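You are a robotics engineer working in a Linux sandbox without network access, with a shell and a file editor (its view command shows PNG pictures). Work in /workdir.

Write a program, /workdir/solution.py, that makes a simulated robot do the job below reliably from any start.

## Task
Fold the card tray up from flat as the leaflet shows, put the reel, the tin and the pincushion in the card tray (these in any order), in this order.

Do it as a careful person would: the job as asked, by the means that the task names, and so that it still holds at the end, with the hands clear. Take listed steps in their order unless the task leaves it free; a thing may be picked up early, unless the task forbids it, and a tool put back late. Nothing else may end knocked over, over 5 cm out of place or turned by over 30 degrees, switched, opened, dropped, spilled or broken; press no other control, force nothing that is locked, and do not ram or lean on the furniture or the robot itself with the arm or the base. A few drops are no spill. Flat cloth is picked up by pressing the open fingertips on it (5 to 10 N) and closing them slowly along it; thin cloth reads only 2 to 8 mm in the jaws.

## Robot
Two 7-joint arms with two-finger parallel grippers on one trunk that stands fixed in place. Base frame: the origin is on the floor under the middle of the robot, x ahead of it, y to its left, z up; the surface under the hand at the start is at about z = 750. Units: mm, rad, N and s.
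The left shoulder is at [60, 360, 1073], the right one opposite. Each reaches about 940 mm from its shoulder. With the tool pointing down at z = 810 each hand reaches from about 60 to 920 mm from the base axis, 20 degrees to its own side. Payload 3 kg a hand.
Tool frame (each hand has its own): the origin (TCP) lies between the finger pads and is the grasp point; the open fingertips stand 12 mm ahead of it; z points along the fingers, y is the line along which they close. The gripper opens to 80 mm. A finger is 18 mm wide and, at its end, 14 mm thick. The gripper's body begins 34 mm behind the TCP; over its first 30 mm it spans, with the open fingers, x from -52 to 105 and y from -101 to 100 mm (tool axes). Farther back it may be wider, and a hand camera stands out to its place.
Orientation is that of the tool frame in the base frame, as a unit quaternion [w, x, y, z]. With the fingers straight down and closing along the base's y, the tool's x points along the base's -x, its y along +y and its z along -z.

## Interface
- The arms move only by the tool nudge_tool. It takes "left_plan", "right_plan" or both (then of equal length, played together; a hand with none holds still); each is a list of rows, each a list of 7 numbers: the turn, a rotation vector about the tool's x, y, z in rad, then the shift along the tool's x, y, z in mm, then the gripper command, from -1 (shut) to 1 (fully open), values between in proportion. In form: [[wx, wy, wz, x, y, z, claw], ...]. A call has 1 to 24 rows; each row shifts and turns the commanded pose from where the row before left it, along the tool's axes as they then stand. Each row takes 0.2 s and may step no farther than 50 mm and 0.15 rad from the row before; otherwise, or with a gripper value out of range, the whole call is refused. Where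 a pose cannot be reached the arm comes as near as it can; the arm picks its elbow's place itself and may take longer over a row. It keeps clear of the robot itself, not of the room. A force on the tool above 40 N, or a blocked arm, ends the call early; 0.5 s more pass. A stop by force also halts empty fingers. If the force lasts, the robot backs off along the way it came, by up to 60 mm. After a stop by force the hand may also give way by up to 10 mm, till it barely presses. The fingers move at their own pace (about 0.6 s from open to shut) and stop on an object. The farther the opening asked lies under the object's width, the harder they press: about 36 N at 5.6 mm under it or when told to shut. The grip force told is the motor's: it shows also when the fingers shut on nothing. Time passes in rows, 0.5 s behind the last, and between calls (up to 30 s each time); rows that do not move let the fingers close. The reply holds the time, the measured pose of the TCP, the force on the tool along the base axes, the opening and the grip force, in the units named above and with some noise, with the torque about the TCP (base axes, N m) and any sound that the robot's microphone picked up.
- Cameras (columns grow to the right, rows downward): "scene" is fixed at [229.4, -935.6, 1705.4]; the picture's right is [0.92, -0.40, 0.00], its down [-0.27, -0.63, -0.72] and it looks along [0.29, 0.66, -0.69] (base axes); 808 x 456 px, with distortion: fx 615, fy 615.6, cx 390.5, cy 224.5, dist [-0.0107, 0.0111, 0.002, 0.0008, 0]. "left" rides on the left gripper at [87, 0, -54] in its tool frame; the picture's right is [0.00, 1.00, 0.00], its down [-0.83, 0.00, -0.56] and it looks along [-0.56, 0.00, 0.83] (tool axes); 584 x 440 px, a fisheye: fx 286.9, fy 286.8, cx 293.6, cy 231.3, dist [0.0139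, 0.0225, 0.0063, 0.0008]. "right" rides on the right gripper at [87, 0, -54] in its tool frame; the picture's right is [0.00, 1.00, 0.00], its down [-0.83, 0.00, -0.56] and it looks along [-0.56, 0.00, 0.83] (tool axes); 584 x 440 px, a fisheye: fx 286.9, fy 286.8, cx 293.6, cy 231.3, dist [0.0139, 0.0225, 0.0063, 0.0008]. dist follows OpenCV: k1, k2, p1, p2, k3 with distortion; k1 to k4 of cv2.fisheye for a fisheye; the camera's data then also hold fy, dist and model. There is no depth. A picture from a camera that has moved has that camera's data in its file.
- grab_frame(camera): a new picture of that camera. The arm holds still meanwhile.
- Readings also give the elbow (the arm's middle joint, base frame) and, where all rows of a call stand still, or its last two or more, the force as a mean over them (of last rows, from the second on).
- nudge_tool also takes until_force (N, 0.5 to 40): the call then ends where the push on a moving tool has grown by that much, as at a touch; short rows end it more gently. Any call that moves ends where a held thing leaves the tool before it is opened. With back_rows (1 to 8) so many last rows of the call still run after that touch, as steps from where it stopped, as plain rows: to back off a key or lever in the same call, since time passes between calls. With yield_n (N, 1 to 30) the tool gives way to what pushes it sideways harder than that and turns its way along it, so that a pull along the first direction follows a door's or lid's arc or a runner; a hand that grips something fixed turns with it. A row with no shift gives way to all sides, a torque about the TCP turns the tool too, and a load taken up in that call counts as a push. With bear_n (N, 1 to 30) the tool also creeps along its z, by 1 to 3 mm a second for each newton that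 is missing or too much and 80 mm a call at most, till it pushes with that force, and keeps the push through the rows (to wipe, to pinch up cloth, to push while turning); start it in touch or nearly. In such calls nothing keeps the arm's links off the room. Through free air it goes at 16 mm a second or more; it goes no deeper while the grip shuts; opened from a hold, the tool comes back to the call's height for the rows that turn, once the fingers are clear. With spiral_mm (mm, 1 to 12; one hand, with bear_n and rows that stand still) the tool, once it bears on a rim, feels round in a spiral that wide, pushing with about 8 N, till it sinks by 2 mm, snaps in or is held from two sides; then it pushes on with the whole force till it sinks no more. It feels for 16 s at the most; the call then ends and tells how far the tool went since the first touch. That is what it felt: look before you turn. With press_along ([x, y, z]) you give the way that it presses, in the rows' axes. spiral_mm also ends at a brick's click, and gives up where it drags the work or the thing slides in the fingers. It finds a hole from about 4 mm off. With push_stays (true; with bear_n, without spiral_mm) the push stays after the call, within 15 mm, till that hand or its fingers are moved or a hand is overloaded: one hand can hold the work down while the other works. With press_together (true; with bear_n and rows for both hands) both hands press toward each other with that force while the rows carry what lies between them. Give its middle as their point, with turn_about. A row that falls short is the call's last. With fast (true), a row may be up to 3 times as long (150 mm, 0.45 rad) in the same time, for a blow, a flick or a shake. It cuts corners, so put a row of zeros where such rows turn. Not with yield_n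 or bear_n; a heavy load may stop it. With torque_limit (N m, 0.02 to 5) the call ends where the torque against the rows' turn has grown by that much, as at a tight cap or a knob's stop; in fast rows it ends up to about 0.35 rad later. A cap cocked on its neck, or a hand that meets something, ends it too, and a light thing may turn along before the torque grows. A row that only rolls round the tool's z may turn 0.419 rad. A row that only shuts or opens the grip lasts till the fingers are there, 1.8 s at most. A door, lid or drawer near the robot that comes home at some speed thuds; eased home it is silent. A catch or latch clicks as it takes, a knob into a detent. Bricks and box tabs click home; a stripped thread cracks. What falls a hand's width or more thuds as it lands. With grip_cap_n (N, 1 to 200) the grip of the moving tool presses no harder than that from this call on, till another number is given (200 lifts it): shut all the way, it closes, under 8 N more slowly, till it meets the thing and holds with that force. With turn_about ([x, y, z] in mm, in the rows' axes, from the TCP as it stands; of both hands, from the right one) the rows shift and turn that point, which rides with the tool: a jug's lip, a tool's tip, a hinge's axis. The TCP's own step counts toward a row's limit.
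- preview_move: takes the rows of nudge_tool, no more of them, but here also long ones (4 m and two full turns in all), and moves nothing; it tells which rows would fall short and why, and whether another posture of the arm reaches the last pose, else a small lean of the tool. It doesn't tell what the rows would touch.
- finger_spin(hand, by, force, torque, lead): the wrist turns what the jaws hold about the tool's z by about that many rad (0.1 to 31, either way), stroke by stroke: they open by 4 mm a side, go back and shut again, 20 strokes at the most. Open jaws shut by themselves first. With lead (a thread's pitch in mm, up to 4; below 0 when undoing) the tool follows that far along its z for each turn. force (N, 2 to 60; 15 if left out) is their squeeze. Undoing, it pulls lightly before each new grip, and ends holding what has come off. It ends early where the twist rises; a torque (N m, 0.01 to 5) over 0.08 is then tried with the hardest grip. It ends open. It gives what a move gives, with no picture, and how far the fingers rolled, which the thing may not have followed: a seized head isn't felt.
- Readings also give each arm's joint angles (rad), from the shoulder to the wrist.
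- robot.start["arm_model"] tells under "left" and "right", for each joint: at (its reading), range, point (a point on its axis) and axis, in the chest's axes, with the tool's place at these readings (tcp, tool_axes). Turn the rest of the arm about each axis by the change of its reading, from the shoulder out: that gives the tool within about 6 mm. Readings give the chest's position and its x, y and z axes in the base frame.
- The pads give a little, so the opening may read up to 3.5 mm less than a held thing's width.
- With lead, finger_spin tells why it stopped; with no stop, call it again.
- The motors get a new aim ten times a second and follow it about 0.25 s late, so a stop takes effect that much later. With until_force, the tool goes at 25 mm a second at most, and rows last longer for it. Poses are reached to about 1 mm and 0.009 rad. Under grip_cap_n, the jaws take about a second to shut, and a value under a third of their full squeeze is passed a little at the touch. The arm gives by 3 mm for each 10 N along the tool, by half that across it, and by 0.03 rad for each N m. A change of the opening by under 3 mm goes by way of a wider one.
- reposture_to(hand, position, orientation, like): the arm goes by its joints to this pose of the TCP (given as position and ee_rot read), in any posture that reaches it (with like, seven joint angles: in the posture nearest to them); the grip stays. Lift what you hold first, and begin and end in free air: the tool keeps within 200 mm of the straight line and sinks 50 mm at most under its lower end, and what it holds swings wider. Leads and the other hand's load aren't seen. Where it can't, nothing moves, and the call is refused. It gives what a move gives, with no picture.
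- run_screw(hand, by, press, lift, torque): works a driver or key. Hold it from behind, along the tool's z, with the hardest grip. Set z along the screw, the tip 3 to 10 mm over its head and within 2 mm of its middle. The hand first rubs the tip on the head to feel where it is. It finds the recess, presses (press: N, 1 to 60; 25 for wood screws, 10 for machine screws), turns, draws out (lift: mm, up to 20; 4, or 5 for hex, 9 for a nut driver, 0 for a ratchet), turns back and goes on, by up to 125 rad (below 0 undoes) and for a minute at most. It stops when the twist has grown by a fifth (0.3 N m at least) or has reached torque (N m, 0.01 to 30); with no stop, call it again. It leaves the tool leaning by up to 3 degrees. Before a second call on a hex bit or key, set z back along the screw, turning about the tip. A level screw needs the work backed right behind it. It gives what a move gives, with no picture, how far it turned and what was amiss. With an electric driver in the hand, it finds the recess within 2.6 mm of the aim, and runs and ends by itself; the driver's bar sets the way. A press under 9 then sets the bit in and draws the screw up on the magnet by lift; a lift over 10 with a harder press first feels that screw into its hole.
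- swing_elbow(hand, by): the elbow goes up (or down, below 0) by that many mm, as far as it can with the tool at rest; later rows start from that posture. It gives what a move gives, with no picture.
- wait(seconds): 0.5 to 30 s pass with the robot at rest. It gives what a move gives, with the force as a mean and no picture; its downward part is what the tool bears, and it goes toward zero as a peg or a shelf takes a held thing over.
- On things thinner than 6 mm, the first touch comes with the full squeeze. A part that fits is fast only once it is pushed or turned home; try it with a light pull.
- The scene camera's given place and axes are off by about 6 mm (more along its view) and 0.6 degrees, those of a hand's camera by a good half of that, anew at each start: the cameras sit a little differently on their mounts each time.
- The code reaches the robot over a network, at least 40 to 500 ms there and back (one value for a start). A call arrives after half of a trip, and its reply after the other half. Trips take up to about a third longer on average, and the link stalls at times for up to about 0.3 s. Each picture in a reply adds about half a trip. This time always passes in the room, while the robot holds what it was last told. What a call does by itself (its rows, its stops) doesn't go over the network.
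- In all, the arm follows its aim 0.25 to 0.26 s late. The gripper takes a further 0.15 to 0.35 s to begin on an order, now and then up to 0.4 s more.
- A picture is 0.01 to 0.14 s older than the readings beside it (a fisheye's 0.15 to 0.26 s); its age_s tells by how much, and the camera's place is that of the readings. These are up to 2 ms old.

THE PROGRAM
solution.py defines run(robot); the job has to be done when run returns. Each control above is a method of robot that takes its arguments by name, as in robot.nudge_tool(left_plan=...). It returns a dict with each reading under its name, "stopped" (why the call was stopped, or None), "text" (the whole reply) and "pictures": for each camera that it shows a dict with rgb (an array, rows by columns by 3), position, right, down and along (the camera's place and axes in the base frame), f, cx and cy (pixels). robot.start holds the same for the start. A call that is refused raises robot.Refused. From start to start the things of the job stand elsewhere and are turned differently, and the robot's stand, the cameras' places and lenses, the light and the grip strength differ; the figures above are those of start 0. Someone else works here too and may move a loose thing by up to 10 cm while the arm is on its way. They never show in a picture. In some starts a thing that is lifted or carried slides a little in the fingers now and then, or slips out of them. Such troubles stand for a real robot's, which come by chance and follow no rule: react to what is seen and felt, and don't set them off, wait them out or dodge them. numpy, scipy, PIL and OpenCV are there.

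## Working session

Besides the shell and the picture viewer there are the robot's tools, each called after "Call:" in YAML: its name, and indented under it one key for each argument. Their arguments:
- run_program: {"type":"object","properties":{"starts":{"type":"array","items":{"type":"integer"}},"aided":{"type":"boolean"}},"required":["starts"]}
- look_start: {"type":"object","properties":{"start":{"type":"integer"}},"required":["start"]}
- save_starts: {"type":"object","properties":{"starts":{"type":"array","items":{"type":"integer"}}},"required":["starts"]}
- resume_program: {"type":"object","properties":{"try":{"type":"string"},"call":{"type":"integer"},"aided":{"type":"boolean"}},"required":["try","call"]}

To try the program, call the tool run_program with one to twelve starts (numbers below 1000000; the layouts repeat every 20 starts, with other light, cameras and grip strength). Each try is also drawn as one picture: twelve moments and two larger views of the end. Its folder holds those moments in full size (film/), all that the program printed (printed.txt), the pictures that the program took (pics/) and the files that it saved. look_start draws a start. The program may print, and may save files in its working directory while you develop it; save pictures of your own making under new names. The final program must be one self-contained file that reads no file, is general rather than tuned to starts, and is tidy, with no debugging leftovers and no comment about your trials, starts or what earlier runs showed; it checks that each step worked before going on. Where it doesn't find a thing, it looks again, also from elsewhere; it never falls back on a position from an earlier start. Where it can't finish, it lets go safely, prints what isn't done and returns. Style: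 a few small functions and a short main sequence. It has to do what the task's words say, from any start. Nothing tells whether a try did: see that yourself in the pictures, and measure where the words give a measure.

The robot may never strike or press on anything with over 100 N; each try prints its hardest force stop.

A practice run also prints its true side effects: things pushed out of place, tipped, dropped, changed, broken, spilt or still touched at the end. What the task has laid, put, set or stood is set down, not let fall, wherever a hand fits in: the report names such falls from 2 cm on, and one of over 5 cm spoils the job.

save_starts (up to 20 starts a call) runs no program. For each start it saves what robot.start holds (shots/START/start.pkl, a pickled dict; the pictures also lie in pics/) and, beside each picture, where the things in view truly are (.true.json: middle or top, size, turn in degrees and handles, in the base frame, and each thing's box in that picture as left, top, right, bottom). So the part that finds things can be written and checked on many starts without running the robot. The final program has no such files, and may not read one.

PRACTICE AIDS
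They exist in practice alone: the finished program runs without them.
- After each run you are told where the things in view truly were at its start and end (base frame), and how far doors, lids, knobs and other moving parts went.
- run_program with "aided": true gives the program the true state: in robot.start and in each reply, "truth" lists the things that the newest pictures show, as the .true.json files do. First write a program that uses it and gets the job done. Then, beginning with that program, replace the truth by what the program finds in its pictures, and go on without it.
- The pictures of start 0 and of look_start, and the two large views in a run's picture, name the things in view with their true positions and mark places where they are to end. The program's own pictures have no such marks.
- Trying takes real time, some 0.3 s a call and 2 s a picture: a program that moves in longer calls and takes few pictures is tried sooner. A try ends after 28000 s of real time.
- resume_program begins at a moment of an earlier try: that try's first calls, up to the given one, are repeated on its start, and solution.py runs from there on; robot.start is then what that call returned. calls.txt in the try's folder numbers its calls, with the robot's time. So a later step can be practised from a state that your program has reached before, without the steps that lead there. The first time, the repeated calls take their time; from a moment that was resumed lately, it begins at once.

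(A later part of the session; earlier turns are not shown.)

Call:
run_program:
  starts: [19,15,16,12]
  aided: true

```text
start 19: the program ran to its end; ended at 447 s after 243 calls; force stops 0; side effects: none; picture: runs/048_start19/film.png
truly, at the start (base frame, mm): card tray middle [469.0, 57.0, 751.0], turned -71.0 degrees; reel middle [433.0, -280.0, 774.0], turned 157.0 degrees; card tray inside top [473.0, 59.0, 753.0], turned -71.0 degrees; tin middle [354.0, -244.0, 764.0], turned -71.0 degrees; pincushion middle [462.0, 339.0, 767.0], turned 63.0 degrees; card tray left back ear middle [513.0, 216.0, 751.0], turned to 0.0 degrees (shut 90.0, open 0.0); card tray back wall middle [559.0, 89.0, 751.0], turned to 0.0 degrees (shut 90.0, open 0.0); card tray left outer wall middle [423.0, 187.0, 751.0], turned to 0.0 degrees (shut 90.0, open 0.0); card tray left wall top middle [413.0, 218.0, 751.0], turned to 0.0 degrees (shut 90.0, open 0.0); card tray left inner wall middle [402.0, 248.0, 751.0], turned to 0.0 degrees (shut 90.0, open 0.0); card tray right inner wall middle [535.0, -133.0, 751.0], turned to 0.0 degrees (shut 90.0, open 0.0); leaflet middle [748.0, 42.0, 883.0], turned -92.0 degrees; card tray right wall top middle [525.0, -103.0, 751.0], turned to 0.0 degrees (shut 90.0, open 0.0); card tray left front ear middle [335.0, 154.0, 751.0], turned to 0.0 degrees (shut 90.0, open 0.0); card tray right outer wall middle [514.0, -72.0, 751.0], turned to 0.0 degrees (shut 90.0, open 0.0); card tray front wall middle [378.0, 26.0, 751.0], turned to 0.0 degrees (shut 90.0, open 0.0)
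truly, at the end (base frame, mm): card tray middle [408.0, 5.0, 752.0], turned -6.0 degrees; reel middle [435.0, -490.0, 774.0], turned 157.0 degrees; card tray inside top [408.0, 9.0, 753.0], turned -6.0 degrees; tin middle [361.0, -550.0, 764.0], turned -71.0 degrees; pincushion middle [480.0, 360.0, 767.0], turned 65.0 degrees; card tray front wall middle [399.0, -81.0, 772.0], turned to 45.9 degrees (shut 90.0, open 0.0); card tray right front ear middle [534.0, -93.0, 772.0], turned to 0.3 degrees (shut 90.0, open 0.0); card tray left front ear middle [266.0, -67.0, 772.0], turned to 0.1 degrees (shut 90.0, open 0.0); card tray back wall middle [417.0, 98.0, 763.0], turned to 22.7 degrees (shut 90.0, open 0.0); card tray right outer wall middle [545.0, -8.0, 752.0], turned to 0.3 degrees (shut 90.0, open 0.0); card tray right back ear middle [551.0, 84.0, 762.0], turned to -0.2 degrees (shut 90.0, open 0.0); card tray right wall top middle [577.0, -11.0, 752.0], turned to 0.1 degrees (shut 90.0, open 0.0); card tray right inner wall middle [609.0, -14.0, 752.0], turned to 0.1 degrees (shut 90.0, open 0.0); card tray left outer wall middle [271.0, 18.0, 751.0], turned to -1.0 degrees (shut 90.0, open 0.0); card tray left back ear middle [283.0, 110.0, 762.0], turned to -1.0 degrees (shut 90.0, open 0.0); card tray left wall top middle [239.0, 22.0, 751.0], turned to -1.0 degrees (shut 90.0, open 0.0)
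truly, parts that move: card tray left back ear turns from 90 (shut) to 0 (open) degrees: 0 at the start, -1 to 0 on the way, -1 at the end; card tray back wall turns from 90 (shut) to 0 (open) degrees: 0 at the start, 0 to 52.7 on the way, 22.7 at the end; card tray left outer wall turns from 90 (shut) to 0 (open) degrees: 0 at the start, -1 to 0.1 on the way, -1 at the end; card tray left wall top turns from 90 (shut) to 0 (open) degrees: 0 at the start, -1 to 0 on the way, -1 at the end; card tray left inner wall turns from 90 (shut) to 0 (open) degrees: 0 at the start, 0 to 0 on the way, -0 at the end; card tray right inner wall turns from 90 (shut) to 0 (open) degrees: 0 at the start, 0 to 0.1 on the way, 0.1 at the end; card tray right wall top turns from 90 (shut) to 0 (open) degrees: 0 at the start, 0 to 0.1 on the way, 0.1 at the end; card tray left front ear turns from 90 (shut) to 0 (open) degrees: 0 at the start, 0 to 4.5 on the way, 0.1 at the end
set_aside: stopped in row 2 (left hand): the held thing left the tool; the commanded pose is now the measured one
set_aside: stopped in row 2 (left hand): the held thing left the tool; the commanded pose is now the measured one
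bend_wall: a pose is out of reach
bend_wall: the tray is not found
bend_wall: the tray is not found
bend_wall: the tray is not found
bend_wall: the tray is not found
bend_wall: the tray is not found
Not done: the tray is not folded; the reel is not in the tray; the tin is not in the tray; the pincushion is not in the tray

start 15: the program ran to its end; ended at 658 s after 360 calls; force stops 2, the hardest at 42 N; side effects: none; picture: runs/048_start15/film.png
truly, at the start (base frame, mm): card tray middle [634.0, 183.0, 751.0], turned 132.0 degrees; reel middle [585.0, -284.0, 774.0], turned 46.0 degrees; card tray inside top [631.0, 180.0, 753.0], turned 132.0 degrees; tin middle [647.0, -110.0, 764.0], turned -26.0 degrees; pincushion middle [734.0, 381.0, 767.0], turned 94.0 degrees; card tray right outer wall middle [542.0, 285.0, 751.0], turned to 0.0 degrees (shut 90.0, open 0.0); card tray right front ear middle [614.0, 346.0, 751.0], turned to 0.0 degrees (shut 90.0, open 0.0); card tray right wall top middle [520.0, 309.0, 751.0], turned to 0.0 degrees (shut 90.0, open 0.0); card tray front wall middle [705.0, 247.0, 751.0], turned to 0.0 degrees (shut 90.0, open 0.0); card tray right inner wall middle [499.0, 332.0, 751.0], turned to 0.0 degrees (shut 90.0, open 0.0); card tray right back ear middle [474.0, 219.0, 751.0], turned to 0.0 degrees (shut 90.0, open 0.0); card tray back wall middle [564.0, 118.0, 751.0], turned to 0.0 degrees (shut 90.0, open 0.0); card tray left back ear middle [655.0, 20.0, 751.0], turned to 0.0 degrees (shut 90.0, open 0.0); card tray left front ear middle [795.0, 146.0, 751.0], turned to 0.0 degrees (shut 90.0, open 0.0); card tray left outer wall middle [727.0, 81.0, 751.0], turned to 0.0 degrees (shut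 90.0, open 0.0); card tray left inner wall middle [770.0, 33.0, 751.0], turned to 0.0 degrees (shut 90.0, open 0.0)
truly, at the end (base frame, mm): card tray middle [594.0, -42.0, 751.0], turned 128.0 degrees; reel middle [592.0, -43.0, 777.0], turned 44.0 degrees; card tray inside top [591.0, -45.0, 753.0], turned 128.0 degrees; tin middle [627.0, -89.0, 767.0], turned -27.0 degrees; pincushion middle [556.0, 0.0, 770.0], turned 92.0 degrees; card tray left wall top middle [658.0, -126.0, 810.0], turned to 79.7 degrees (shut 90.0, open 0.0); card tray right wall top middle [530.0, 41.0, 810.0], turned to 83.6 degrees (shut 90.0, open 0.0); card tray back wall middle [541.0, -83.0, 781.0], turned to 89.9 degrees (shut 90.0, open 0.0); card tray front wall middle [649.0, 0.0, 781.0], turned to 85.2 degrees (shut 90.0, open 0.0); card tray left inner wall middle [656.0, -123.0, 782.0], turned to 99.5 degrees (shut 90.0, open 0.0); card tray right inner wall middle [532.0, 38.0, 782.0], turned to 95.7 degrees (shut 90.0, open 0.0); card tray left outer wall middle [660.0, -128.0, 781.0], turned to 89.6 degrees (shut 90.0, open 0.0); card tray right outer wall middle [528.0, 44.0, 781.0], turned to 89.5 degrees (shut 90.0, open 0.0)
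truly, parts that move: card tray right outer wall turns from 90 (shut) to 0 (open) degrees: 0 at the start, 0 to 90.4 on the way, 89.5 at the end; card tray right front ear turns from 90 (shut) to 0 (open) degrees: 0 at the start, -2.9 to 147.8 on the way, 89.5 at the end; card tray right wall top turns from 90 (shut) to 0 (open) degrees: 0 at the start, 0 to 94.7 on the way, 83.6 at the end; card tray front wall turns from 90 (shut) to 0 (open) degrees: 0 at the start, 0 to 137.6 on the way, 85.2 at the end; card tray right inner wall turns from 90 (shut) to 0 (open) degrees: 0 at the start, 0 to 110.5 on the way, 95.7 at the end; card tray right back ear turns from 90 (shut) to 0 (open) degrees: 0 at the start, -4.9 to 155.5 on the way, 89.6 at the end; card tray back wall turns from 90 (shut) to 0 (open) degrees: 0 at the start, 0 to 139.1 on the way, 89.9 at the end; card tray left back ear turns from 90 (shut) to 0 (open) degrees: 0 at the start, -4.9 to 160 on the way, 89.6 at the end
crease_walls: stopped in row 7 (right hand): the force on the tool passed its limit at 40 N (the readings are from after the stop); the commanded pose is now the measured one
The tray is folded and the three things are in it.

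start 16: the program ran to its end; ended at 627 s after 321 calls; force stops 0; side effects: none; picture: runs/048_start16/film.png
truly, at the start (base frame, mm): card tray middle [733.0, -23.0, 751.0], turned 97.0 degrees; reel middle [639.0, -372.0, 774.0], turned 175.0 degrees; card tray inside top [729.0, -24.0, 753.0], turned 97.0 degrees; tin middle [745.0, -346.0, 764.0], turned -84.0 degrees; pincushion middle [851.0, 274.0, 767.0], turned 144.0 degrees; card tray right back ear middle [623.0, 99.0, 751.0], turned to 0.0 degrees (shut 90.0, open 0.0); card tray right inner wall middle [709.0, 177.0, 751.0], turned to 0.0 degrees (shut 90.0, open 0.0); card tray right wall top middle [712.0, 145.0, 751.0], turned to 0.0 degrees (shut 90.0, open 0.0); card tray right outer wall middle [716.0, 113.0, 751.0], turned to 0.0 degrees (shut 90.0, open 0.0); card tray left back ear middle [656.0, -169.0, 751.0], turned to 0.0 degrees (shut 90.0, open 0.0); card tray left inner wall middle [758.0, -224.0, 751.0], turned to 0.0 degrees (shut 90.0, open 0.0); card tray left wall top middle [754.0, -192.0, 751.0], turned to 0.0 degrees (shut 90.0, open 0.0); card tray back wall middle [638.0, -35.0, 751.0], turned to 0.0 degrees (shut 90.0, open 0.0); card tray left outer wall middle [750.0, -160.0, 751.0], turned to 0.0 degrees (shut 90.0, open 0.0); card tray right front ear middle [810.0, 122.0, 751.0], turned to 0.0 degrees (shut 90.0, open 0.0)
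truly, at the end (base frame, mm): card tray middle [582.0, 59.0, 751.0], turned 50.0 degrees; reel middle [580.0, 59.0, 777.0], turned 175.0 degrees; card tray inside top [579.0, 62.0, 753.0], turned 50.0 degrees; tin middle [545.0, 16.0, 767.0], turned -84.0 degrees; pincushion middle [615.0, 102.0, 770.0], turned 145.0 degrees; card tray left wall top middle [515.0, -22.0, 810.0], turned to 79.1 degrees (shut 90.0, open 0.0); card tray right wall top middle [650.0, 140.0, 810.0], turned to 81.7 degrees (shut 90.0, open 0.0); card tray back wall middle [531.0, 102.0, 781.0], turned to 90.2 degrees (shut 90.0, open 0.0); card tray front wall middle [636.0, 15.0, 781.0], turned to 84.6 degrees (shut 90.0, open 0.0); card tray left inner wall middle [518.0, -19.0, 782.0], turned to 100.0 degrees (shut 90.0, open 0.0); card tray right inner wall middle [647.0, 137.0, 782.0], turned to 97.5 degrees (shut 90.0, open 0.0); card tray left outer wall middle [513.0, -24.0, 781.0], turned to 89.6 degrees (shut 90.0, open 0.0); card tray left front ear middle [546.0, -47.0, 782.0], turned to 89.5 degrees (shut 90.0, open 0.0); card tray right outer wall middle [652.0, 143.0, 781.0], turned to 89.6 degrees (shut 90.0, open 0.0); card tray right front ear middle [680.0, 115.0, 782.0], turned to 89.5 degrees (shut 90.0, open 0.0); card tray right back ear middle [621.0, 163.0, 779.0], turned to 89.6 degrees (shut 90.0, open 0.0)
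truly, parts that move: card tray right back ear turns from 90 (shut) to 0 (open) degrees: 0 at the start, -5.1 to 153.2 on the way, 89.6 at the end; card tray right inner wall turns from 90 (shut) to 0 (open) degrees: 0 at the start, 0 to 106.9 on the way, 97.5 at the end; card tray right wall top turns from 90 (shut) to 0 (open) degrees: 0 at the start, 0 to 81.9 on the way, 81.7 at the end; card tray right outer wall turns from 90 (shut) to 0 (open) degrees: 0 at the start, 0 to 90.4 on the way, 89.6 at the end; card tray left back ear turns from 90 (shut) to 0 (open) degrees: 0 at the start, -5.1 to 156.8 on the way, 89.6 at the end; card tray left inner wall turns from 90 (shut) to 0 (open) degrees: 0 at the start, -0.3 to 126.9 on the way, 100 at the end; card tray left wall top turns from 90 (shut) to 0 (open) degrees: 0 at the start, -0.3 to 80.5 on the way, 79.1 at the end; card tray back wall turns from 90 (shut) to 0 (open) degrees: 0 at the start, -0.1 to 139.3 on the way, 90.2 at the end
The tray is folded and the three things are in it.

start 12: the program ran to its end; ended at 838 s after 459 calls; force stops 1, the hardest at 40 N; side effects: none; picture: runs/048_start12/film.png
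truly, at the start (base frame, mm): card tray middle [468.0, -33.0, 751.0], turned -118.0 degrees; reel middle [388.0, -329.0, 774.0], turned 157.0 degrees; card tray inside top [472.0, -34.0, 753.0], turned -118.0 degrees; tin middle [591.0, -314.0, 764.0], turned -74.0 degrees; pincushion middle [503.0, 308.0, 767.0], turned 132.0 degrees; leaflet middle [755.0, 85.0, 883.0], turned -90.0 degrees; card tray left wall top middle [548.0, 118.0, 751.0], turned to 0.0 degrees (shut 90.0, open 0.0); card tray left outer wall middle [533.0, 89.0, 751.0], turned to 0.0 degrees (shut 90.0, open 0.0); card tray left inner wall middle [563.0, 146.0, 751.0], turned to 0.0 degrees (shut 90.0, open 0.0); card tray left back ear middle [615.0, 42.0, 751.0], turned to 0.0 degrees (shut 90.0, open 0.0); card tray left front ear middle [448.0, 131.0, 751.0], turned to 0.0 degrees (shut 90.0, open 0.0); card tray right back ear middle [489.0, -196.0, 751.0], turned to 0.0 degrees (shut 90.0, open 0.0); card tray back wall middle [553.0, -77.0, 751.0], turned to 0.0 degrees (shut 90.0, open 0.0); card tray front wall middle [384.0, 12.0, 751.0], turned to 0.0 degrees (shut 90.0, open 0.0); card tray right wall top middle [389.0, -183.0, 751.0], turned to 0.0 degrees (shut 90.0, open 0.0); card tray right inner wall middle [374.0, -211.0, 751.0], turned to 0.0 degrees (shut 90.0, open 0.0)
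truly, at the end (base frame, mm): card tray middle [543.0, -279.0, 751.0], turned -70.0 degrees; reel middle [403.0, -460.0, 774.0], turned 158.0 degrees; card tray inside top [546.0, -278.0, 753.0], turned -70.0 degrees; tin middle [735.0, -488.0, 764.0], turned -73.0 degrees; pincushion middle [503.0, 308.0, 767.0], turned 132.0 degrees; card tray left inner wall middle [477.0, -100.0, 789.0], turned to 4.6 degrees (shut 90.0, open 0.0); card tray front wall middle [480.0, -302.0, 781.0], turned to 89.4 degrees (shut 90.0, open 0.0); card tray right wall top middle [579.0, -378.0, 810.0], turned to 78.6 degrees (shut 90.0, open 0.0); card tray right front ear middle [544.0, -391.0, 780.0], turned to 89.6 degrees (shut 90.0, open 0.0); card tray left wall top middle [485.0, -123.0, 769.0], turned to 19.9 degrees (shut 90.0, open 0.0); card tray right inner wall middle [578.0, -375.0, 782.0], turned to 100.6 degrees (shut 90.0, open 0.0); card tray right outer wall middle [580.0, -381.0, 781.0], turned to 89.6 degrees (shut 90.0, open 0.0); card tray left outer wall middle [496.0, -151.0, 759.0], turned to 15.5 degrees (shut 90.0, open 0.0); card tray left front ear middle [470.0, -190.0, 780.0], turned to 82.8 degrees (shut 90.0, open 0.0); card tray left back ear middle [542.0, -162.0, 782.0], turned to 78.3 degrees (shut 90.0, open 0.0); card tray right back ear middle [616.0, -365.0, 782.0], turned to 89.5 degrees (shut 90.0, open 0.0)
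truly, parts that move: card tray left wall top turns from 90 (shut) to 0 (open) degrees: 0 at the start, -0.1 to 44.2 on the way, 19.9 at the end; card tray left outer wall turns from 90 (shut) to 0 (open) degrees: 0 at the start, -0.1 to 37.3 on the way, 15.5 at the end; card tray left inner wall turns from 90 (shut) to 0 (open) degrees: 0 at the start, 0 to 17.3 on the way, 4.6 at the end; card tray left back ear turns from 90 (shut) to 0 (open) degrees: 0 at the start, -3 to 149.7 on the way, 78.3 at the end; card tray left front ear turns from 90 (shut) to 0 (open) degrees: 0 at the start, -4 to 156.7 on the way, 82.8 at the end; card tray right back ear turns from 90 (shut) to 0 (open) degrees: 0 at the start, -3 to 157.7 on the way, 89.5 at the end; card tray back wall turns from 90 (shut) to 0 (open) degrees: 0 at the start, 0 to 137.6 on the way, 84.7 at the end; card tray front wall turns from 90 (shut) to 0 (open) degrees: 0 at the start, 0 to 138.4 on the way, 89.4 at the end
slide_blank: stopped in row 9 (left hand): the force on the tool passed its limit at 40 N (the readings are from after the stop); the commanded pose is now the measured one
fold_ears: an ear has not stayed folded
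close_end: a pose is out of reach
close_end: a pose is out of reach
close_end: a pose is out of reach
close_end: a pose is out of reach
close_end: a pose is out of reach
close_end: a pose is out of reach
Not done: the tray is not folded; the reel is not in the tray; the tin is not in the tray; the pincushion is not in the tray
```

```bash
cd /workdir/runs; cut -c1-260 048_start19/log.txt | sed -n 1,400p | grep -n -E "=====|TROUBLE|FIT|WALL|LOOK" | head -120
```

```text
1:===== get_bearings [] t 0.0 {}
4:3 LOOK left 
6:5 LOOK right 
9:8 LOOK left 
10:   FIT 15 [469.   54.9] 109.1 0.39  err [-2.   0.7] 0.1
16:11 LOOK left 
17:   FIT 15 [471.1  55.5] 109.2 0.63  err [-2.1 -1.5] 0.2
23:14 LOOK right 
24:   FIT 15 [468.   51.8] 109.6 0.45  err [-4.5  2.7] 0.6
30:17 LOOK right 
31:   FIT 15 [462.9  57.8] 109.6 0.7  err [2.8 5.5] 0.6
35:===== slide_blank [] t 23.7 {'reel': array([ 432., -274.]), 'tin': array([ 348., -244.]), 'pincushion': array([452. , 328.5])} [ 450. -140.] 125
38:20 LOOK right 
39:   FIT 15 [468.5  57.4] 109.6 0.7  err [0.5 0.3] 0.6
43:===== set_aside ['reel'] t 26.4 {'reel': array([ 432., -274.]), 'tin': array([ 348., -244.]), 'pincushion': array([457.6, 327.7])}
46:23 LOOK right 
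50:26 LOOK right 
62:37 LOOK right 
64:===== set_aside ['tin'] t 51.7 {'reel': array([ 434., -490.]), 'tin': array([ 348., -244.]), 'pincushion': array([457.6, 327.7])}
67:40 LOOK right 
71:43 LOOK right 
83:54 LOOK right 
85:===== set_aside ['pincushion'] t 79.6 {'reel': array([ 434., -490.]), 'tin': array([ 360.5, -550.5]), 'pincushion': array([457.6, 327.7])}
88:57 LOOK left 
92:60 LOOK left 
98:   TROUBLE stopped in row 2 (left hand): the held thing left the tool; the commanded pose is now the measured one
103:69 LOOK left 
107:72 LOOK left 
113:   TROUBLE stopped in row 2 (left hand): the held thing left the tool; the commanded pose is now the measured one
118:81 LOOK left 
122:84 LOOK left 
134:95 LOOK left 
138:98 LOOK right 
139:   FIT 15 [468.9  57.1] 109.6 0.72  err [0.1 0.1] 0.6
157:113 LOOK right 
158:   FIT 15 [ 451.4 -140.6] 124.3 0.64  err [-0.2  0.8] 0.3
162:===== crease_walls [] t 173.3 {'reel': array([ 434., -490.]), 'tin': array([ 360.5, -550.5]), 'pincushion': array([475.7, 347.2])}
165:116 LOOK right 
166:   FIT 15 [ 451.6 -140.5] 124.2 0.64  err [-0.2  0.6] 0.2
170:   WALL left 0 0.71
171:   WALL right 3 0.68
185:130 LOOK right BW=10 FW=7
186:   FIT 15 [ 446.4 -145.1] 124.5 0.64  err [0.2 0.5] 0.5
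190:   WALL left 9 0.75
191:   WALL right 11 0.56
192:===== crease_walls [] t 210.0 {'reel': array([ 434., -490.]), 'tin': array([ 360.5, -550.5]), 'pincushion': array([475.7, 347.2])}
195:133 LOOK right BW=10 FW=7
196:   FIT 15 [ 446.3 -145.2] 124.5 0.66  err [0.2 0.7] 0.5
200:   WALL left 9 0.75
201:   WALL right 12 0.68
215:147 LOOK right BW=23 FW=18
216:   FIT 15 [ 439.2 -151.9] 125.3 0.65  err [-0.3  1.1] 0.3
220:   WALL left 21 0.77
221:   WALL right 20 0.48
222:===== bend_wall ['right'] t 245.5 {'reel': array([ 434., -490.]), 'tin': array([ 360.5, -550.5]), 'pincushion': array([475.7, 347.2])}
225:150 LOOK right BW=23 FW=18
226:   FIT 15 [ 439.3 -151.6] 125.3 0.65  err [-0.1  1. ] 0.3
230:   WALL right 24 0.67
231:   WALL left 21 0.79
238:   TROUBLE a pose is out of reach
243:161 LOOK right BW=22 FW=45 LBE=-1 LOW=-1 LWT=-1
244:   FIT 15 [ 449.4 -146.3] 120.6 0.06  err [-151.2   41.5] -53.4
245:   FIT 120 [ 337.1 -183.5] 104.3 0.1  err [-165.1  115.3] -69.7
248:164 LOOK right BW=22 FW=45 LBE=-1 LOW=-1 LWT=-1
249:   FIT 15 [ 455.  -158.1] 118.2 0.07  err [-165.9   35.7] -55.8
250:   FIT 120 [ 336.6 -184.2] 104.6 0.1  err [-165.1  116.6] -69.4
253:167 LOOK right BW=22 FW=45 LBE=-1 LOW=-1 LWT=-1
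254:   FIT 15 [ 451.8 -145.6] 118.8 0.06  err [-153.    34.2] -55.2
255:   FIT 120 [ 391.1 -252.1] 135.5 0.11  err [-168.   195.4] -38.5
258:170 LOOK right BW=22 FW=45 LBE=-1 LOW=-1 LWT=-1?
259:   FIT 15 [ 449.5 -163.8] 118.3 0.07  err [-168.3   43.3] -55.7
260:   FIT 120 [ 561.2 -207.1] 104.3 0.11  err [-243.4  -96. ] -69.7
263:173 LOOK right BW=22 FW=45 LBE=-1 LOW=-1 LWT=-1
264:   FIT 15 [ 437.3 -154.1] 119.5 0.07  err [-152.9   52.8] -54.5
265:   FIT 120 [ 337.7 -183.8] 104.2 0.1  err [-165.8  114.5] -69.8
266:   TROUBLE the tray is not found
271:178 LOOK right BW=22 FW=45 LBE=-1 LOW=-1 LWT=-1
272:   FIT 15 [ 455.2 -158. ] 118.4 0.07  err [-165.8   36.2] -55.6
273:   FIT 120 [ 335.3 -183.9] 103.2 0.1  err [-167.4  113.9] -70.8
276:181 LOOK right BW=22 FW=45 LBE=-1 LOW=-1 LWT=-1
277:   FIT 15 [ 437.2 -157. ] 117.8 0.07  err [-156.9   49.7] -56.2
278:   FIT 120 [ 337.2 -184.4] 104.3 0.1  err [-166.2  115.3] -69.7
281:184 LOOK right BW=22 FW=45 LBE=-1 LOW=-1 LWT=-1
282:   FIT 15 [ 445.7 -149.2] 118.1 0.07  err [-153.8   39.4] -55.9
283:   FIT 120 [ 381.4 -269.1] 129.5 0.11  err [-194.5  194.9] -44.5
286:187 LOOK right BW=22 FW=45 LBE=-1 LOW=-1 LWT=-1?
287:   FIT 15 [ 448.1 -161.3] 121.1 0.07  err [-163.1   51.5] -52.9
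288:   FIT 120 [ 555.6 -208.1] 101.9 0.12  err [-239.  -100.4] -72.1
291:190 LOOK right BW=22 FW=45 LBE=-1 LOW=-1 LWT=-1
292:   FIT 15 [ 455.5 -157.5] 118.8 0.06  err [-165.3   36.6] -55.2
293:   FIT 120 [ 335.5 -184.6] 104.1 0.1  err [-166.2  116.4] -69.9
294:   TROUBLE the tray is not found
299:195 LOOK right BW=22 FW=45 LBE=-1 LOW=-1 LWT=-1
300:   FIT 15 [ 455.2 -157.3] 118.6 0.06  err [-165.1   36.2] -55.4
301:   FIT 120 [ 335.9 -184.5] 104.4 0.1  err [-165.6  116.9] -69.6
304:198 LOOK right BW=22 FW=45 LBE=-1 LOW=-1 LWT=-1
305:   FIT 15 [ 454.5 -158.2] 118.3 0.06  err [-165.7   36.5] -55.7
306:   FIT 120 [ 336.1 -185. ] 104.7 0.1  err [-165.5  117.8] -69.3
309:201 LOOK right BW=22 FW=45 LBE=-1 LOW=-1 LWT=-1
310:   FIT 15 [ 451.5 -146.2] 118.8 0.07  err [-153.5   34.8] -55.2
311:   FIT 120 [ 341.3 -239.3] 131.1 0.11  err [-140.2  210.9] -42.9
314:204 LOOK right BW=22 FW=45 LBE=-1 LOW=-1 LWT=-1?
315:   FIT 15 [ 444.8 -164.2] 117.6 0.08  err [-167.    45.7] -56.4
316:   FIT 120 [ 556.2 -206.9] 102.0 0.13  err [-238.1 -100.8] -72.0
319:207 LOOK right BW=22 FW=45 LBE=-1 LOW=-1 LWT=-1
320:   FIT 15 [ 453.6 -157.6] 118.1 0.07  err [-164.9   36.2] -55.9
321:   FIT 120 [ 339.2 -184.5] 105.9 0.1  err [-163.5  117.9] -68.1
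322:   TROUBLE the tray is not found
327:212 LOOK right BW=22 FW=45 LBE=-1 LOW=-1 LWT=-1
328:   FIT 15 [ 446.  -150.9] 117.9 0.07  err [-155.5   39.3] -56.1
329:   FIT 120 [ 315.5 -183.6] 108.0 0.11  err [-150.8  146.2] -66.0
332:215 LOOK right BW=22 FW=45 LBE=-1 LOW=-1 LWT=-1
333:   FIT 15 [ 429.6 -138.3] 128.9 0.06  err [-125.1   73.1] -45.1
334:   FIT 120 [ 317.4 -182.4] 107.8 0.11  err [-150.6  143.7] -66.2
337:218 LOOK right BW=22 FW=45 LBE=-1 LOW=-1 LWT=-1
338:   FIT 15 [ 445.6 -148.1] 118.1 0.06  err [-152.8   38.8] -55.9
339:   FIT 120 [ 386.2 -259.1] 135.9 0.11  err [-168.2  204.9] -38.1
342:221 LOOK right BW=22 FW=45 LBE=-1 LOW=-1 LWT=-1?
343:   FIT 15 [ 424.8 -163.9] 118.3 0.07  err [-156.7   65.3] -55.7
344:   FIT 120 [ 558.8 -208.3] 104.1 0.11  err [-243.7  -94.1] -69.9
```

View /workdir/runs/048_start19/film.png

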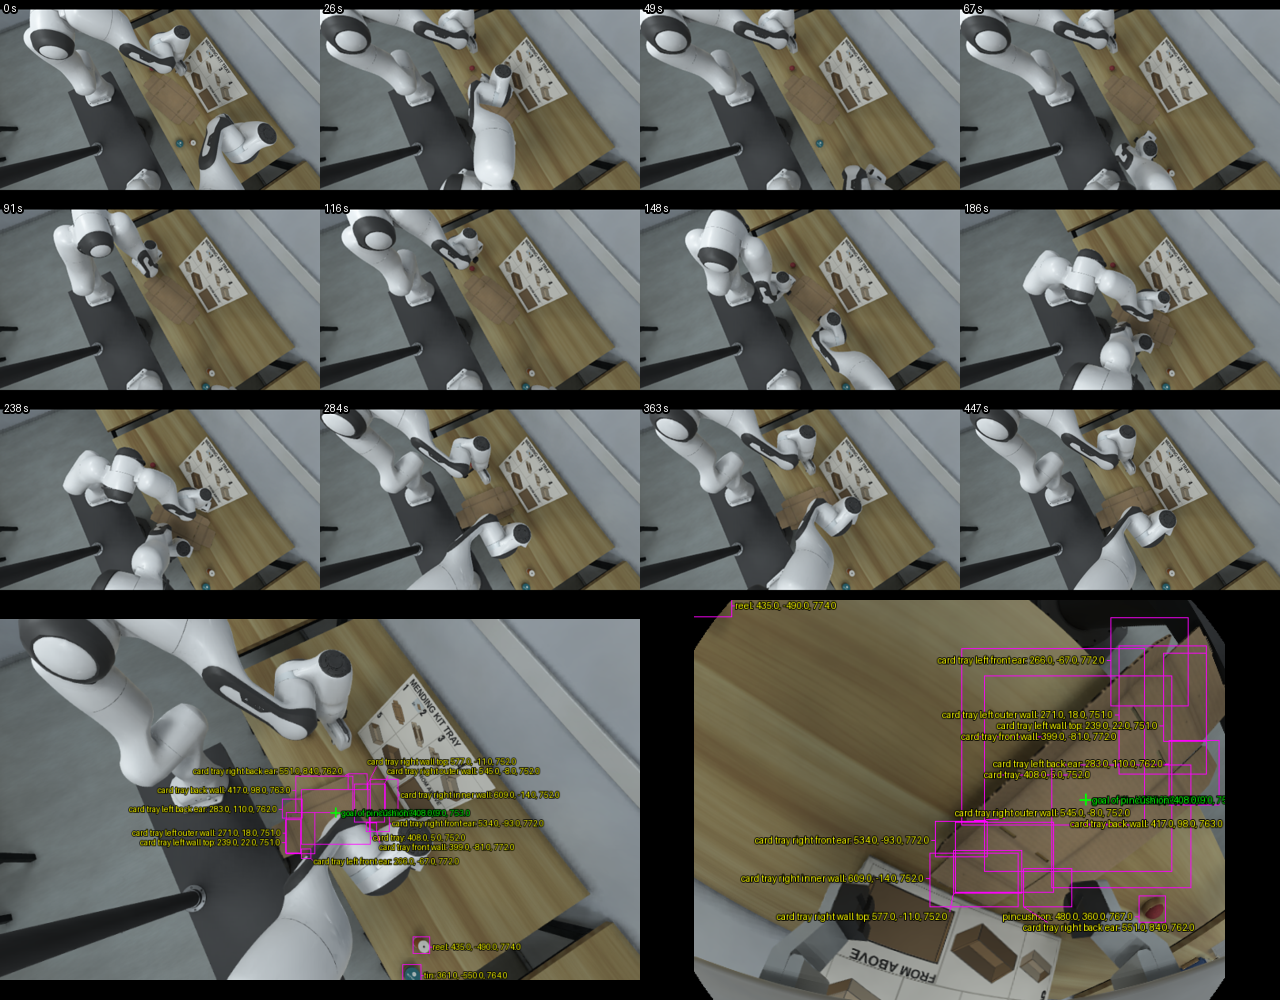

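```bash
cd /workdir/runs; sed -n 85,135p 048_start19/log.txt | cut -c1-330; echo; sed -n 222,243p 048_start19/log.txt | cut -c1-420; awk '$1>=148 && $1<=161' 048_start19/joints.txt
```

```text
===== set_aside ['pincushion'] t 79.6 {'reel': array([ 434., -490.]), 'tin': array([ 360.5, -550.5]), 'pincushion': array([457.6, 327.7])}
55 travel<look  l* p[258.7 -80.8 200.2] F[-0.4 -0.6  0.2] w80.1 e650 | r p[-536.8  306.   200. ] F[ 0.7 -0.7 -0.2] w79.7 e643 
56 grab<look  l* p[258.6 -80.8 200.2] F[-0.  -0.6 -0.8] w80.1 e650 | r p[-536.8  306.   200. ] F[ 0.3 -0.3 -0.2] w79.7 e643 
57 LOOK left 
   SHOWS pincushion True [460.6 343.1] err [-1.4  4.1] 
58 travel<pick_up  l* p[271.3 -88.9 125.4] F[-0.1 -0.9 -0.5] w80.1 e643 | r p[-536.9  305.9  199.9] F[-0.4  0.6  0.2] w79.7 e643 
59 grab<pick_up  l* p[271.3 -88.7 125.4] F[ 0.1 -0.1  0.6] w80.1 e643 | r p[-536.8  306.   200. ] F[-0.1  0.  -0.3] w79.7 e643 
60 LOOK left 
   SHOWS pincushion True [460.4 346.1] err [-1.6  7.1] 
61 pick_up<set_aside  l* p[272.2 -88.9  76.4] F[0.7 0.4 0.1] w80.1 e626 | r p[-536.7  306.2  200.1] F[ 0.4 -0.4  1. ] w79.7 e642 
62 lower<pick_up {'until_force': 8} l* p[271.9 -89.   28.7] F[ 0.7 -0.4 -0.5] w80.1 e599 | r p[-536.8  306.1  200. ] F[-0.5 -0.7  0. ] w79.7 e642 
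63 pick_up<set_aside  l* p[272.  -89.1  29. ] F[ 0.3 -0.   0. ] w45.2 e601 | r p[-536.8  306.   200. ] F[ 0.  -0.2  0.1] w79.7 e648 
64 pick_up<set_aside  l* p[271.7 -87.9  46.1] F[0.3 0.5 0.7] w0.0 e611 | r p[-536.8  306.   200. ] F[-0.3 -0.1 -0.3] w79.7 e648 ['stopped in row 2 (left hand): the held thing left the tool; the commanded pose is now the measured one']
   TROUBLE stopped in row 2 (left hand): the held thing left the tool; the commanded pose is now the measured one
65 let_go<let_go_safely {'grip_cap_n': 200} l* p[271.5 -88.   46.1] F[-0.9 -0.6  0.1] w0.0 e609 | r* p[-536.8  306.   200. ] F[0.2 0.2 0.1] w79.7 e648 
66 rise<let_go  l* p[271.5 -88.8 137.2] F[ 0.1 -0.1 -0.4] w0.0 e645 | r* p[-536.9  305.6  199.9] F[ 0.8  0.  -0.2] w79.7 e648 
67 travel<look  l* p[271.9 -87.3 200.8] F[-0.2  0.7 -0.7] w79.8 e648 | r p[-536.8  305.9  200. ] F[-0.4  0.4  0. ] w79.7 e648 
68 grab<look  l* p[271.9 -87.3 200.8] F[ 0.  -1.2  0.5] w79.8 e648 | r p[-536.8  305.9  200. ] F[-0.1  0.5  0.1] w79.7 e648 
69 LOOK left 
   SHOWS pincushion True [458.5 342.2] err [-0.5  4.2] 
70 travel<pick_up  l* p[275.4 -86.1 125.8] F[-0.   0.2 -0.2] w79.8 e643 | r p[-536.8  306.1  200.1] F[-0.4  0.1  0.6] w79.7 e648 
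71 grab<pick_up  l* p[275.4 -86.  125.5] F[-0.2 -0.  -0.7] w79.8 e643 | r p[-536.8  306.   200. ] F[ 0.3 -0.1 -0.4] w79.7 e648 
72 LOOK left 
   SHOWS pincushion True [457.5 344.7] err [-1.5  6.7] 
73 pick_up<set_aside  l* p[269.5 -85.9  76.3] F[-0.3 -0.3 -0.1] w79.8 e626 | r p[-536.7  306.2  200.1] F[-0.5 -0.5  0.4] w79.7 e648 
74 lower<pick_up {'until_force': 8} l* p[266.7 -84.9  29.2] F[-0.3  1.   0.2] w79.8 e600 | r p[-536.9  306.   199.9] F[ 0.1 -0.  -0.5] w79.7 e648 
75 pick_up<set_aside  l* p[266.7 -85.1  29.4] F[0.5 0.6 2.3] w45.4 e600 | r p[-536.8  306.1  200. ] F[-0.3  0.7  0.2] w79.7 e648 
76 pick_up<set_aside  l* p[266.6 -85.8  45.9] F[-1.2  0.9 10. ] w0.0 e610 | r p[-536.9  306.2  200. ] F[-0.2  0.5  0.2] w79.7 e648 ['stopped in row 2 (left hand): the held thing left the tool; the commanded pose is now the measured one']
   TROUBLE stopped in row 2 (left hand): the held thing left the tool; the commanded pose is now the measured one
77 let_go<let_go_safely {'grip_cap_n': 200} l* p[266.6 -85.8  45.9] F[-1.4  0.8 10.6] w0.0 e610 | r* p[-536.9  306.2  200. ] F[ 0.4 -0.4  0.1] w79.7 e648 
78 rise<let_go  l* p[267.8 -85.8 135.3] F[ 0.3 -0.4  0.5] w0.0 e642 | r* p[-536.9  305.8  199.9] F[-0.2  0.6  0. ] w79.7 e648 
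79 travel<look  l* p[265.7 -89.1 200.5] F[0.5 0.2 0.3] w80.0 e649 | r p[-536.7  305.8  200. ] F[ 1.1 -0.1  0.4] w79.7 e648 
80 grab<look  l* p[265.6 -89.  200.5] F[ 0.1  1.  -0.1] w80.0 e649 | r p[-536.7  305.8  200. ] F[-0.2  0.7  1.3] w79.7 e648 
81 LOOK left 
   SHOWS pincushion True [459.4 341.7] err [-1.6  4.7] 
82 travel<pick_up  l* p[270.4 -85.7 127.3] F[-0.6  0.6  0.6] w80.0 e636 | r p[-537.   305.9  199.9] F[-0.2  0.2  0.5] w79.7 e648 
83 grab<pick_up  l* p[270.5 -85.5 127.5] F[ 0.4  0.1 -0.1] w80.0 e644 | r p[-536.8  306.   200. ] F[-0.1  0.1  0.3] w79.7 e648 
84 LOOK left 
   SHOWS pincushion True [458.9 344. ] err [-2.1  7. ] 
85 pick_up<set_aside  l* p[271.6 -85.2  75.7] F[ 0.5 -0.1 -0.3] w80.0 e626 | r p[-536.7  306.2  200.2] F[-0.1  0.7  0.4] w79.7 e648 
86 lower<pick_up {'until_force': 8} l* p[270.9 -85.7  26.6] F[ 0.3  0.8 -0.1] w80.0 e597 | r p[-536.8  305.9  200. ] F[-0.   0.2 -0.1] w79.7 e648 
87 pick_up<set_aside  l* p[271.  -85.9  26.7] F[-0.5  0.2  0.7] w45.5 e595 | r p[-536.8  305.9  200. ] F[-0.8 -0.2 -0.2] w79.7 e648 
88 pick_up<set_aside  l* p[271.4 -85.8  38.7] F[ 0.2  0.3 -0.5] w45.5 e605 | r p[-536.8  306.   200. ] F[-0.7 -0.5  0. ] w79.7 e648 
89 carry<set_aside  l* p[ 286.6 -113.2   42.4] F[-0.5  0.5 -0.8] w45.5 e600 | r p[-536.8  305.9  200. ] F[ 0.7 -0.4  0.4] w79.7 e648 
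90 set_down<set_aside {'until_force': 3} l* p[ 285.5 -112.7   26.3] F[-0.1 -0.1 -0.9] w45.5 e590 | r p[-536.8  306.   200. ] F[ 0.1 -0.3  0. ] w79.7 e648 
91 set_down<set_aside  l* p[ 285.5 -112.7   26.3] F[ 0.4 -1.2  0.5] w59.8 e590 | r p[-536.8  306.   200. ] F[ 0.   0.3 -0.3] w79.7 e648 
92 rise<set_down  l* p[ 286.2 -113.7  141.1] F[ 0.1 -0.3 -0.5] w59.8 e642 | r p[-536.7  305.9  200.1] F[ 0.   0.6 -0.6] w79.7 e648 
93 travel<look  l* p[ 287.9 -113.1  200.6] F[-0.5 -0.5 -0.4] w79.9 e649 | r p[-536.7  305.8  200. ] F[-0.9 -0.  -0.6] w79.7 e648 
94 grab<look  l* p[ 287.8 -113.1  200.6] F[-0.8  0.1  0.1] w79.9 e649 | r p[-536.8  305.9  200. ] F[ 0.3  1.1 -0.5] w79.7 e648 
95 LOOK left 
   SHOWS pincushion True [479.4 364.4] err [-0.6  4.4] 

===== bend_wall ['right'] t 245.5 {'reel': array([ 434., -490.]), 'tin': array([ 360.5, -550.5]), 'pincushion': array([475.7, 347.2])}
148 travel<look  l p[ 282.6 -210.8  228.7] F[-0.5  0.1  0.7] w79.9 e644 | r* p[  1.4  -0.7 199.6] F[0.5 0.5 0.1] w79.7 e622 
149 grab<look  l p[ 282.6 -210.6  228.7] F[-0.2 -0.6  0.4] w79.9 e644 | r* p[  1.2  -0.6 199.6] F[-0.5  0.1 -0.2] w79.7 e622 
150 LOOK right BW=23 FW=18
   FIT 15 [ 439.3 -151.6] 125.3 0.65  err [-0.1  1. ] 0.3
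   SHOWS reel False [ 434. -490.] err [-1.  0.] 
   SHOWS tin False [ 360.5 -550.5] err [-0.5 -0.5] 
   SHOWS pincushion False [475.7 347.2] err [ -4.3 -12.8] 
   WALL right 24 0.67
   WALL left 21 0.79
151 travel<come_to_walls  l* p[  89.8 -142.5  134.9] F[0.6 0.1 0.2] w79.9 e590 | r* p[-88.9 144.5 136.1] F[-0.5 -0.3  0. ] w79.7 e627 
152 come_to_walls<bend_wall  l* p[  -0.  -141.9   84. ] F[-1.1 -0.3  0.6] w79.9 e522 | r* p[  1.6 141.1  83.1] F[ 0.1 -0.6  0.5] w79.7 e636 
153 lower<bend_wall {'until_force': 8} l* p[   0.6 -143.5   17.8] F[0.1 0.4 0.6] w79.9 e485 | r* p[  0.9 139.9  28.3] F[-0.3  0.1  0.7] w79.7 e613 
154 bend_wall<fold_tray  l* p[   1.4 -133.1   19.5] F[ 0.2 -7.1  1.5] w79.9 e484 | r* p[ -0.  125.8  26.5] F[0.1 7.5 2.1] w79.7 e606 
155 bend_wall<fold_tray  l* p[   1.1 -133.9   20.4] F[ 1.1 -8.   2.3] w79.9 e484 | r* p[ 0.2 93.2 57.6] F[-1.2  5.5  3.9] w79.7 e619 
156 bend_wall<fold_tray  l* p[   1.  -133.4   20.3] F[ 0.4 -6.5  3.7] w79.9 e484 | r* p[ 0.8 87.8 57.9] F[-0.6  5.9  3. ] w79.7 e619 ['right hand out of reach, approached as far as the arm can: row 2 (row 2: the arm would meet the other arm; short by 5.0 mm and 0.035 rad)']
   TROUBLE a pose is out of reach
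157 let_go<let_go_safely {'grip_cap_n': 200} l* p[   1.  -133.4   20.3] F[ 1.1 -6.4  1.8] w79.9 e484 | r* p[ 0.8 87.8 57.9] F[-0.8  5.1  1.7] w79.7 e619 
158 rise<let_go  l* p[   0.8 -128.8  136.7] F[-0.5 -2.5  0. ] w79.9 e545 | r* p[ -1.2  87.8 142. ] F[ 0.9  3.2 -0.4] w80.1 e622 
159 travel<look  l* p[ 286.  -198.   228.4] F[-0.2  0.6  0.2] w79.9 e639 | r* p[ -0.   -0.4 201.5] F[-1.3  0.1 -0.3] w79.8 e623 ['heard: thud']
160 grab<look  l p[ 285.9 -198.5  228.5] F[ 0.5  1.4 -0.1] w79.9 e637 | r* p[  0.3  -0.5 201.5] F[-0.8 -0.6 -0.1] w79.8 e625 
161 LOOK right BW=22 FW=45 LBE=-1 LOW=-1 LWT=-1
148 travel 1.038 -0.312 -0.658 2.602 -0.269 0.806 0.59 -0.703 -0.414 1.237 2.564 0.56 0.801 -0.517 85.5 416.6 1394.4 31.9 -233.6 1372.2
149 grab 1.038 -0.312 -0.658 2.602 -0.271 0.806 0.59 -0.703 -0.414 1.237 2.564 0.559 0.801 -0.517 85.5 416.6 1394.4 31.9 -233.6 1372.2
151 travel 1.152 0.374 -0.476 2.143 0.257 0.684 -2.028 -0.604 -0.449 0.953 2.944 0.702 0.585 -0.925 166.9 207.0 1340.2 22.2 -250.5 1377.4
152 come_to_walls 1.058 0.681 -0.375 1.778 0.335 0.75 -2.016 -0.534 -0.253 1.243 2.998 0.822 0.325 -0.709 214.5 148.7 1271.8 51.8 -265.9 1385.8
153 lower 1.026 0.813 -0.333 1.744 0.393 0.654 -2.051 -1.805 -0.255 2.571 2.878 1.243 0.145 -1.07 226.8 131.8 1235.3 136.7 -225.1 1363.1
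154 bend_wall 1.044 0.801 -0.333 1.759 0.389 0.648 -2.035 -1.703 -0.307 2.464 2.834 1.239 0.204 -1.063 225.6 131.9 1234.2 132.9 -213.6 1355.9
155 bend_wall 1.042 0.799 -0.333 1.759 0.387 0.649 -2.037 -1.443 -0.236 2.143 2.836 0.93 0.246 -0.812 225.6 131.9 1234.2 111.0 -236.9 1369.4
156 bend_wall 1.042 0.799 -0.333 1.761 0.389 0.648 -2.037 -1.527 -0.229 2.251 2.826 1.066 0.192 -0.923 225.6 131.9 1234.2 119.5 -233.8 1369.1
157 let_go 1.042 0.799 -0.333 1.761 0.387 0.648 -2.037 -1.527 -0.229 2.25 2.826 1.066 0.192 -0.923 225.6 131.9 1234.2 119.5 -233.8 1369.1
158 rise 1.115 0.578 -0.421 1.803 0.298 0.826 -1.972 -0.442 -0.459 1.105 2.889 0.853 0.55 -0.738 194.7 165.4 1295.1 -3.2 -248.3 1371.7
159 travel 1.173 -0.379 -0.777 2.623 -0.36 0.831 0.677 -0.7 -0.421 1.232 2.564 0.562 0.803 -0.522 87.9 439.6 1389.4 29.9 -231.9 1372.9
160 grab 1.175 -0.377 -0.778 2.62 -0.356 0.834 0.674 -0.698 -0.421 1.232 2.566 0.564 0.803 -0.522 89.2 438.5 1387.1 28.6 -229.9 1374.8
```

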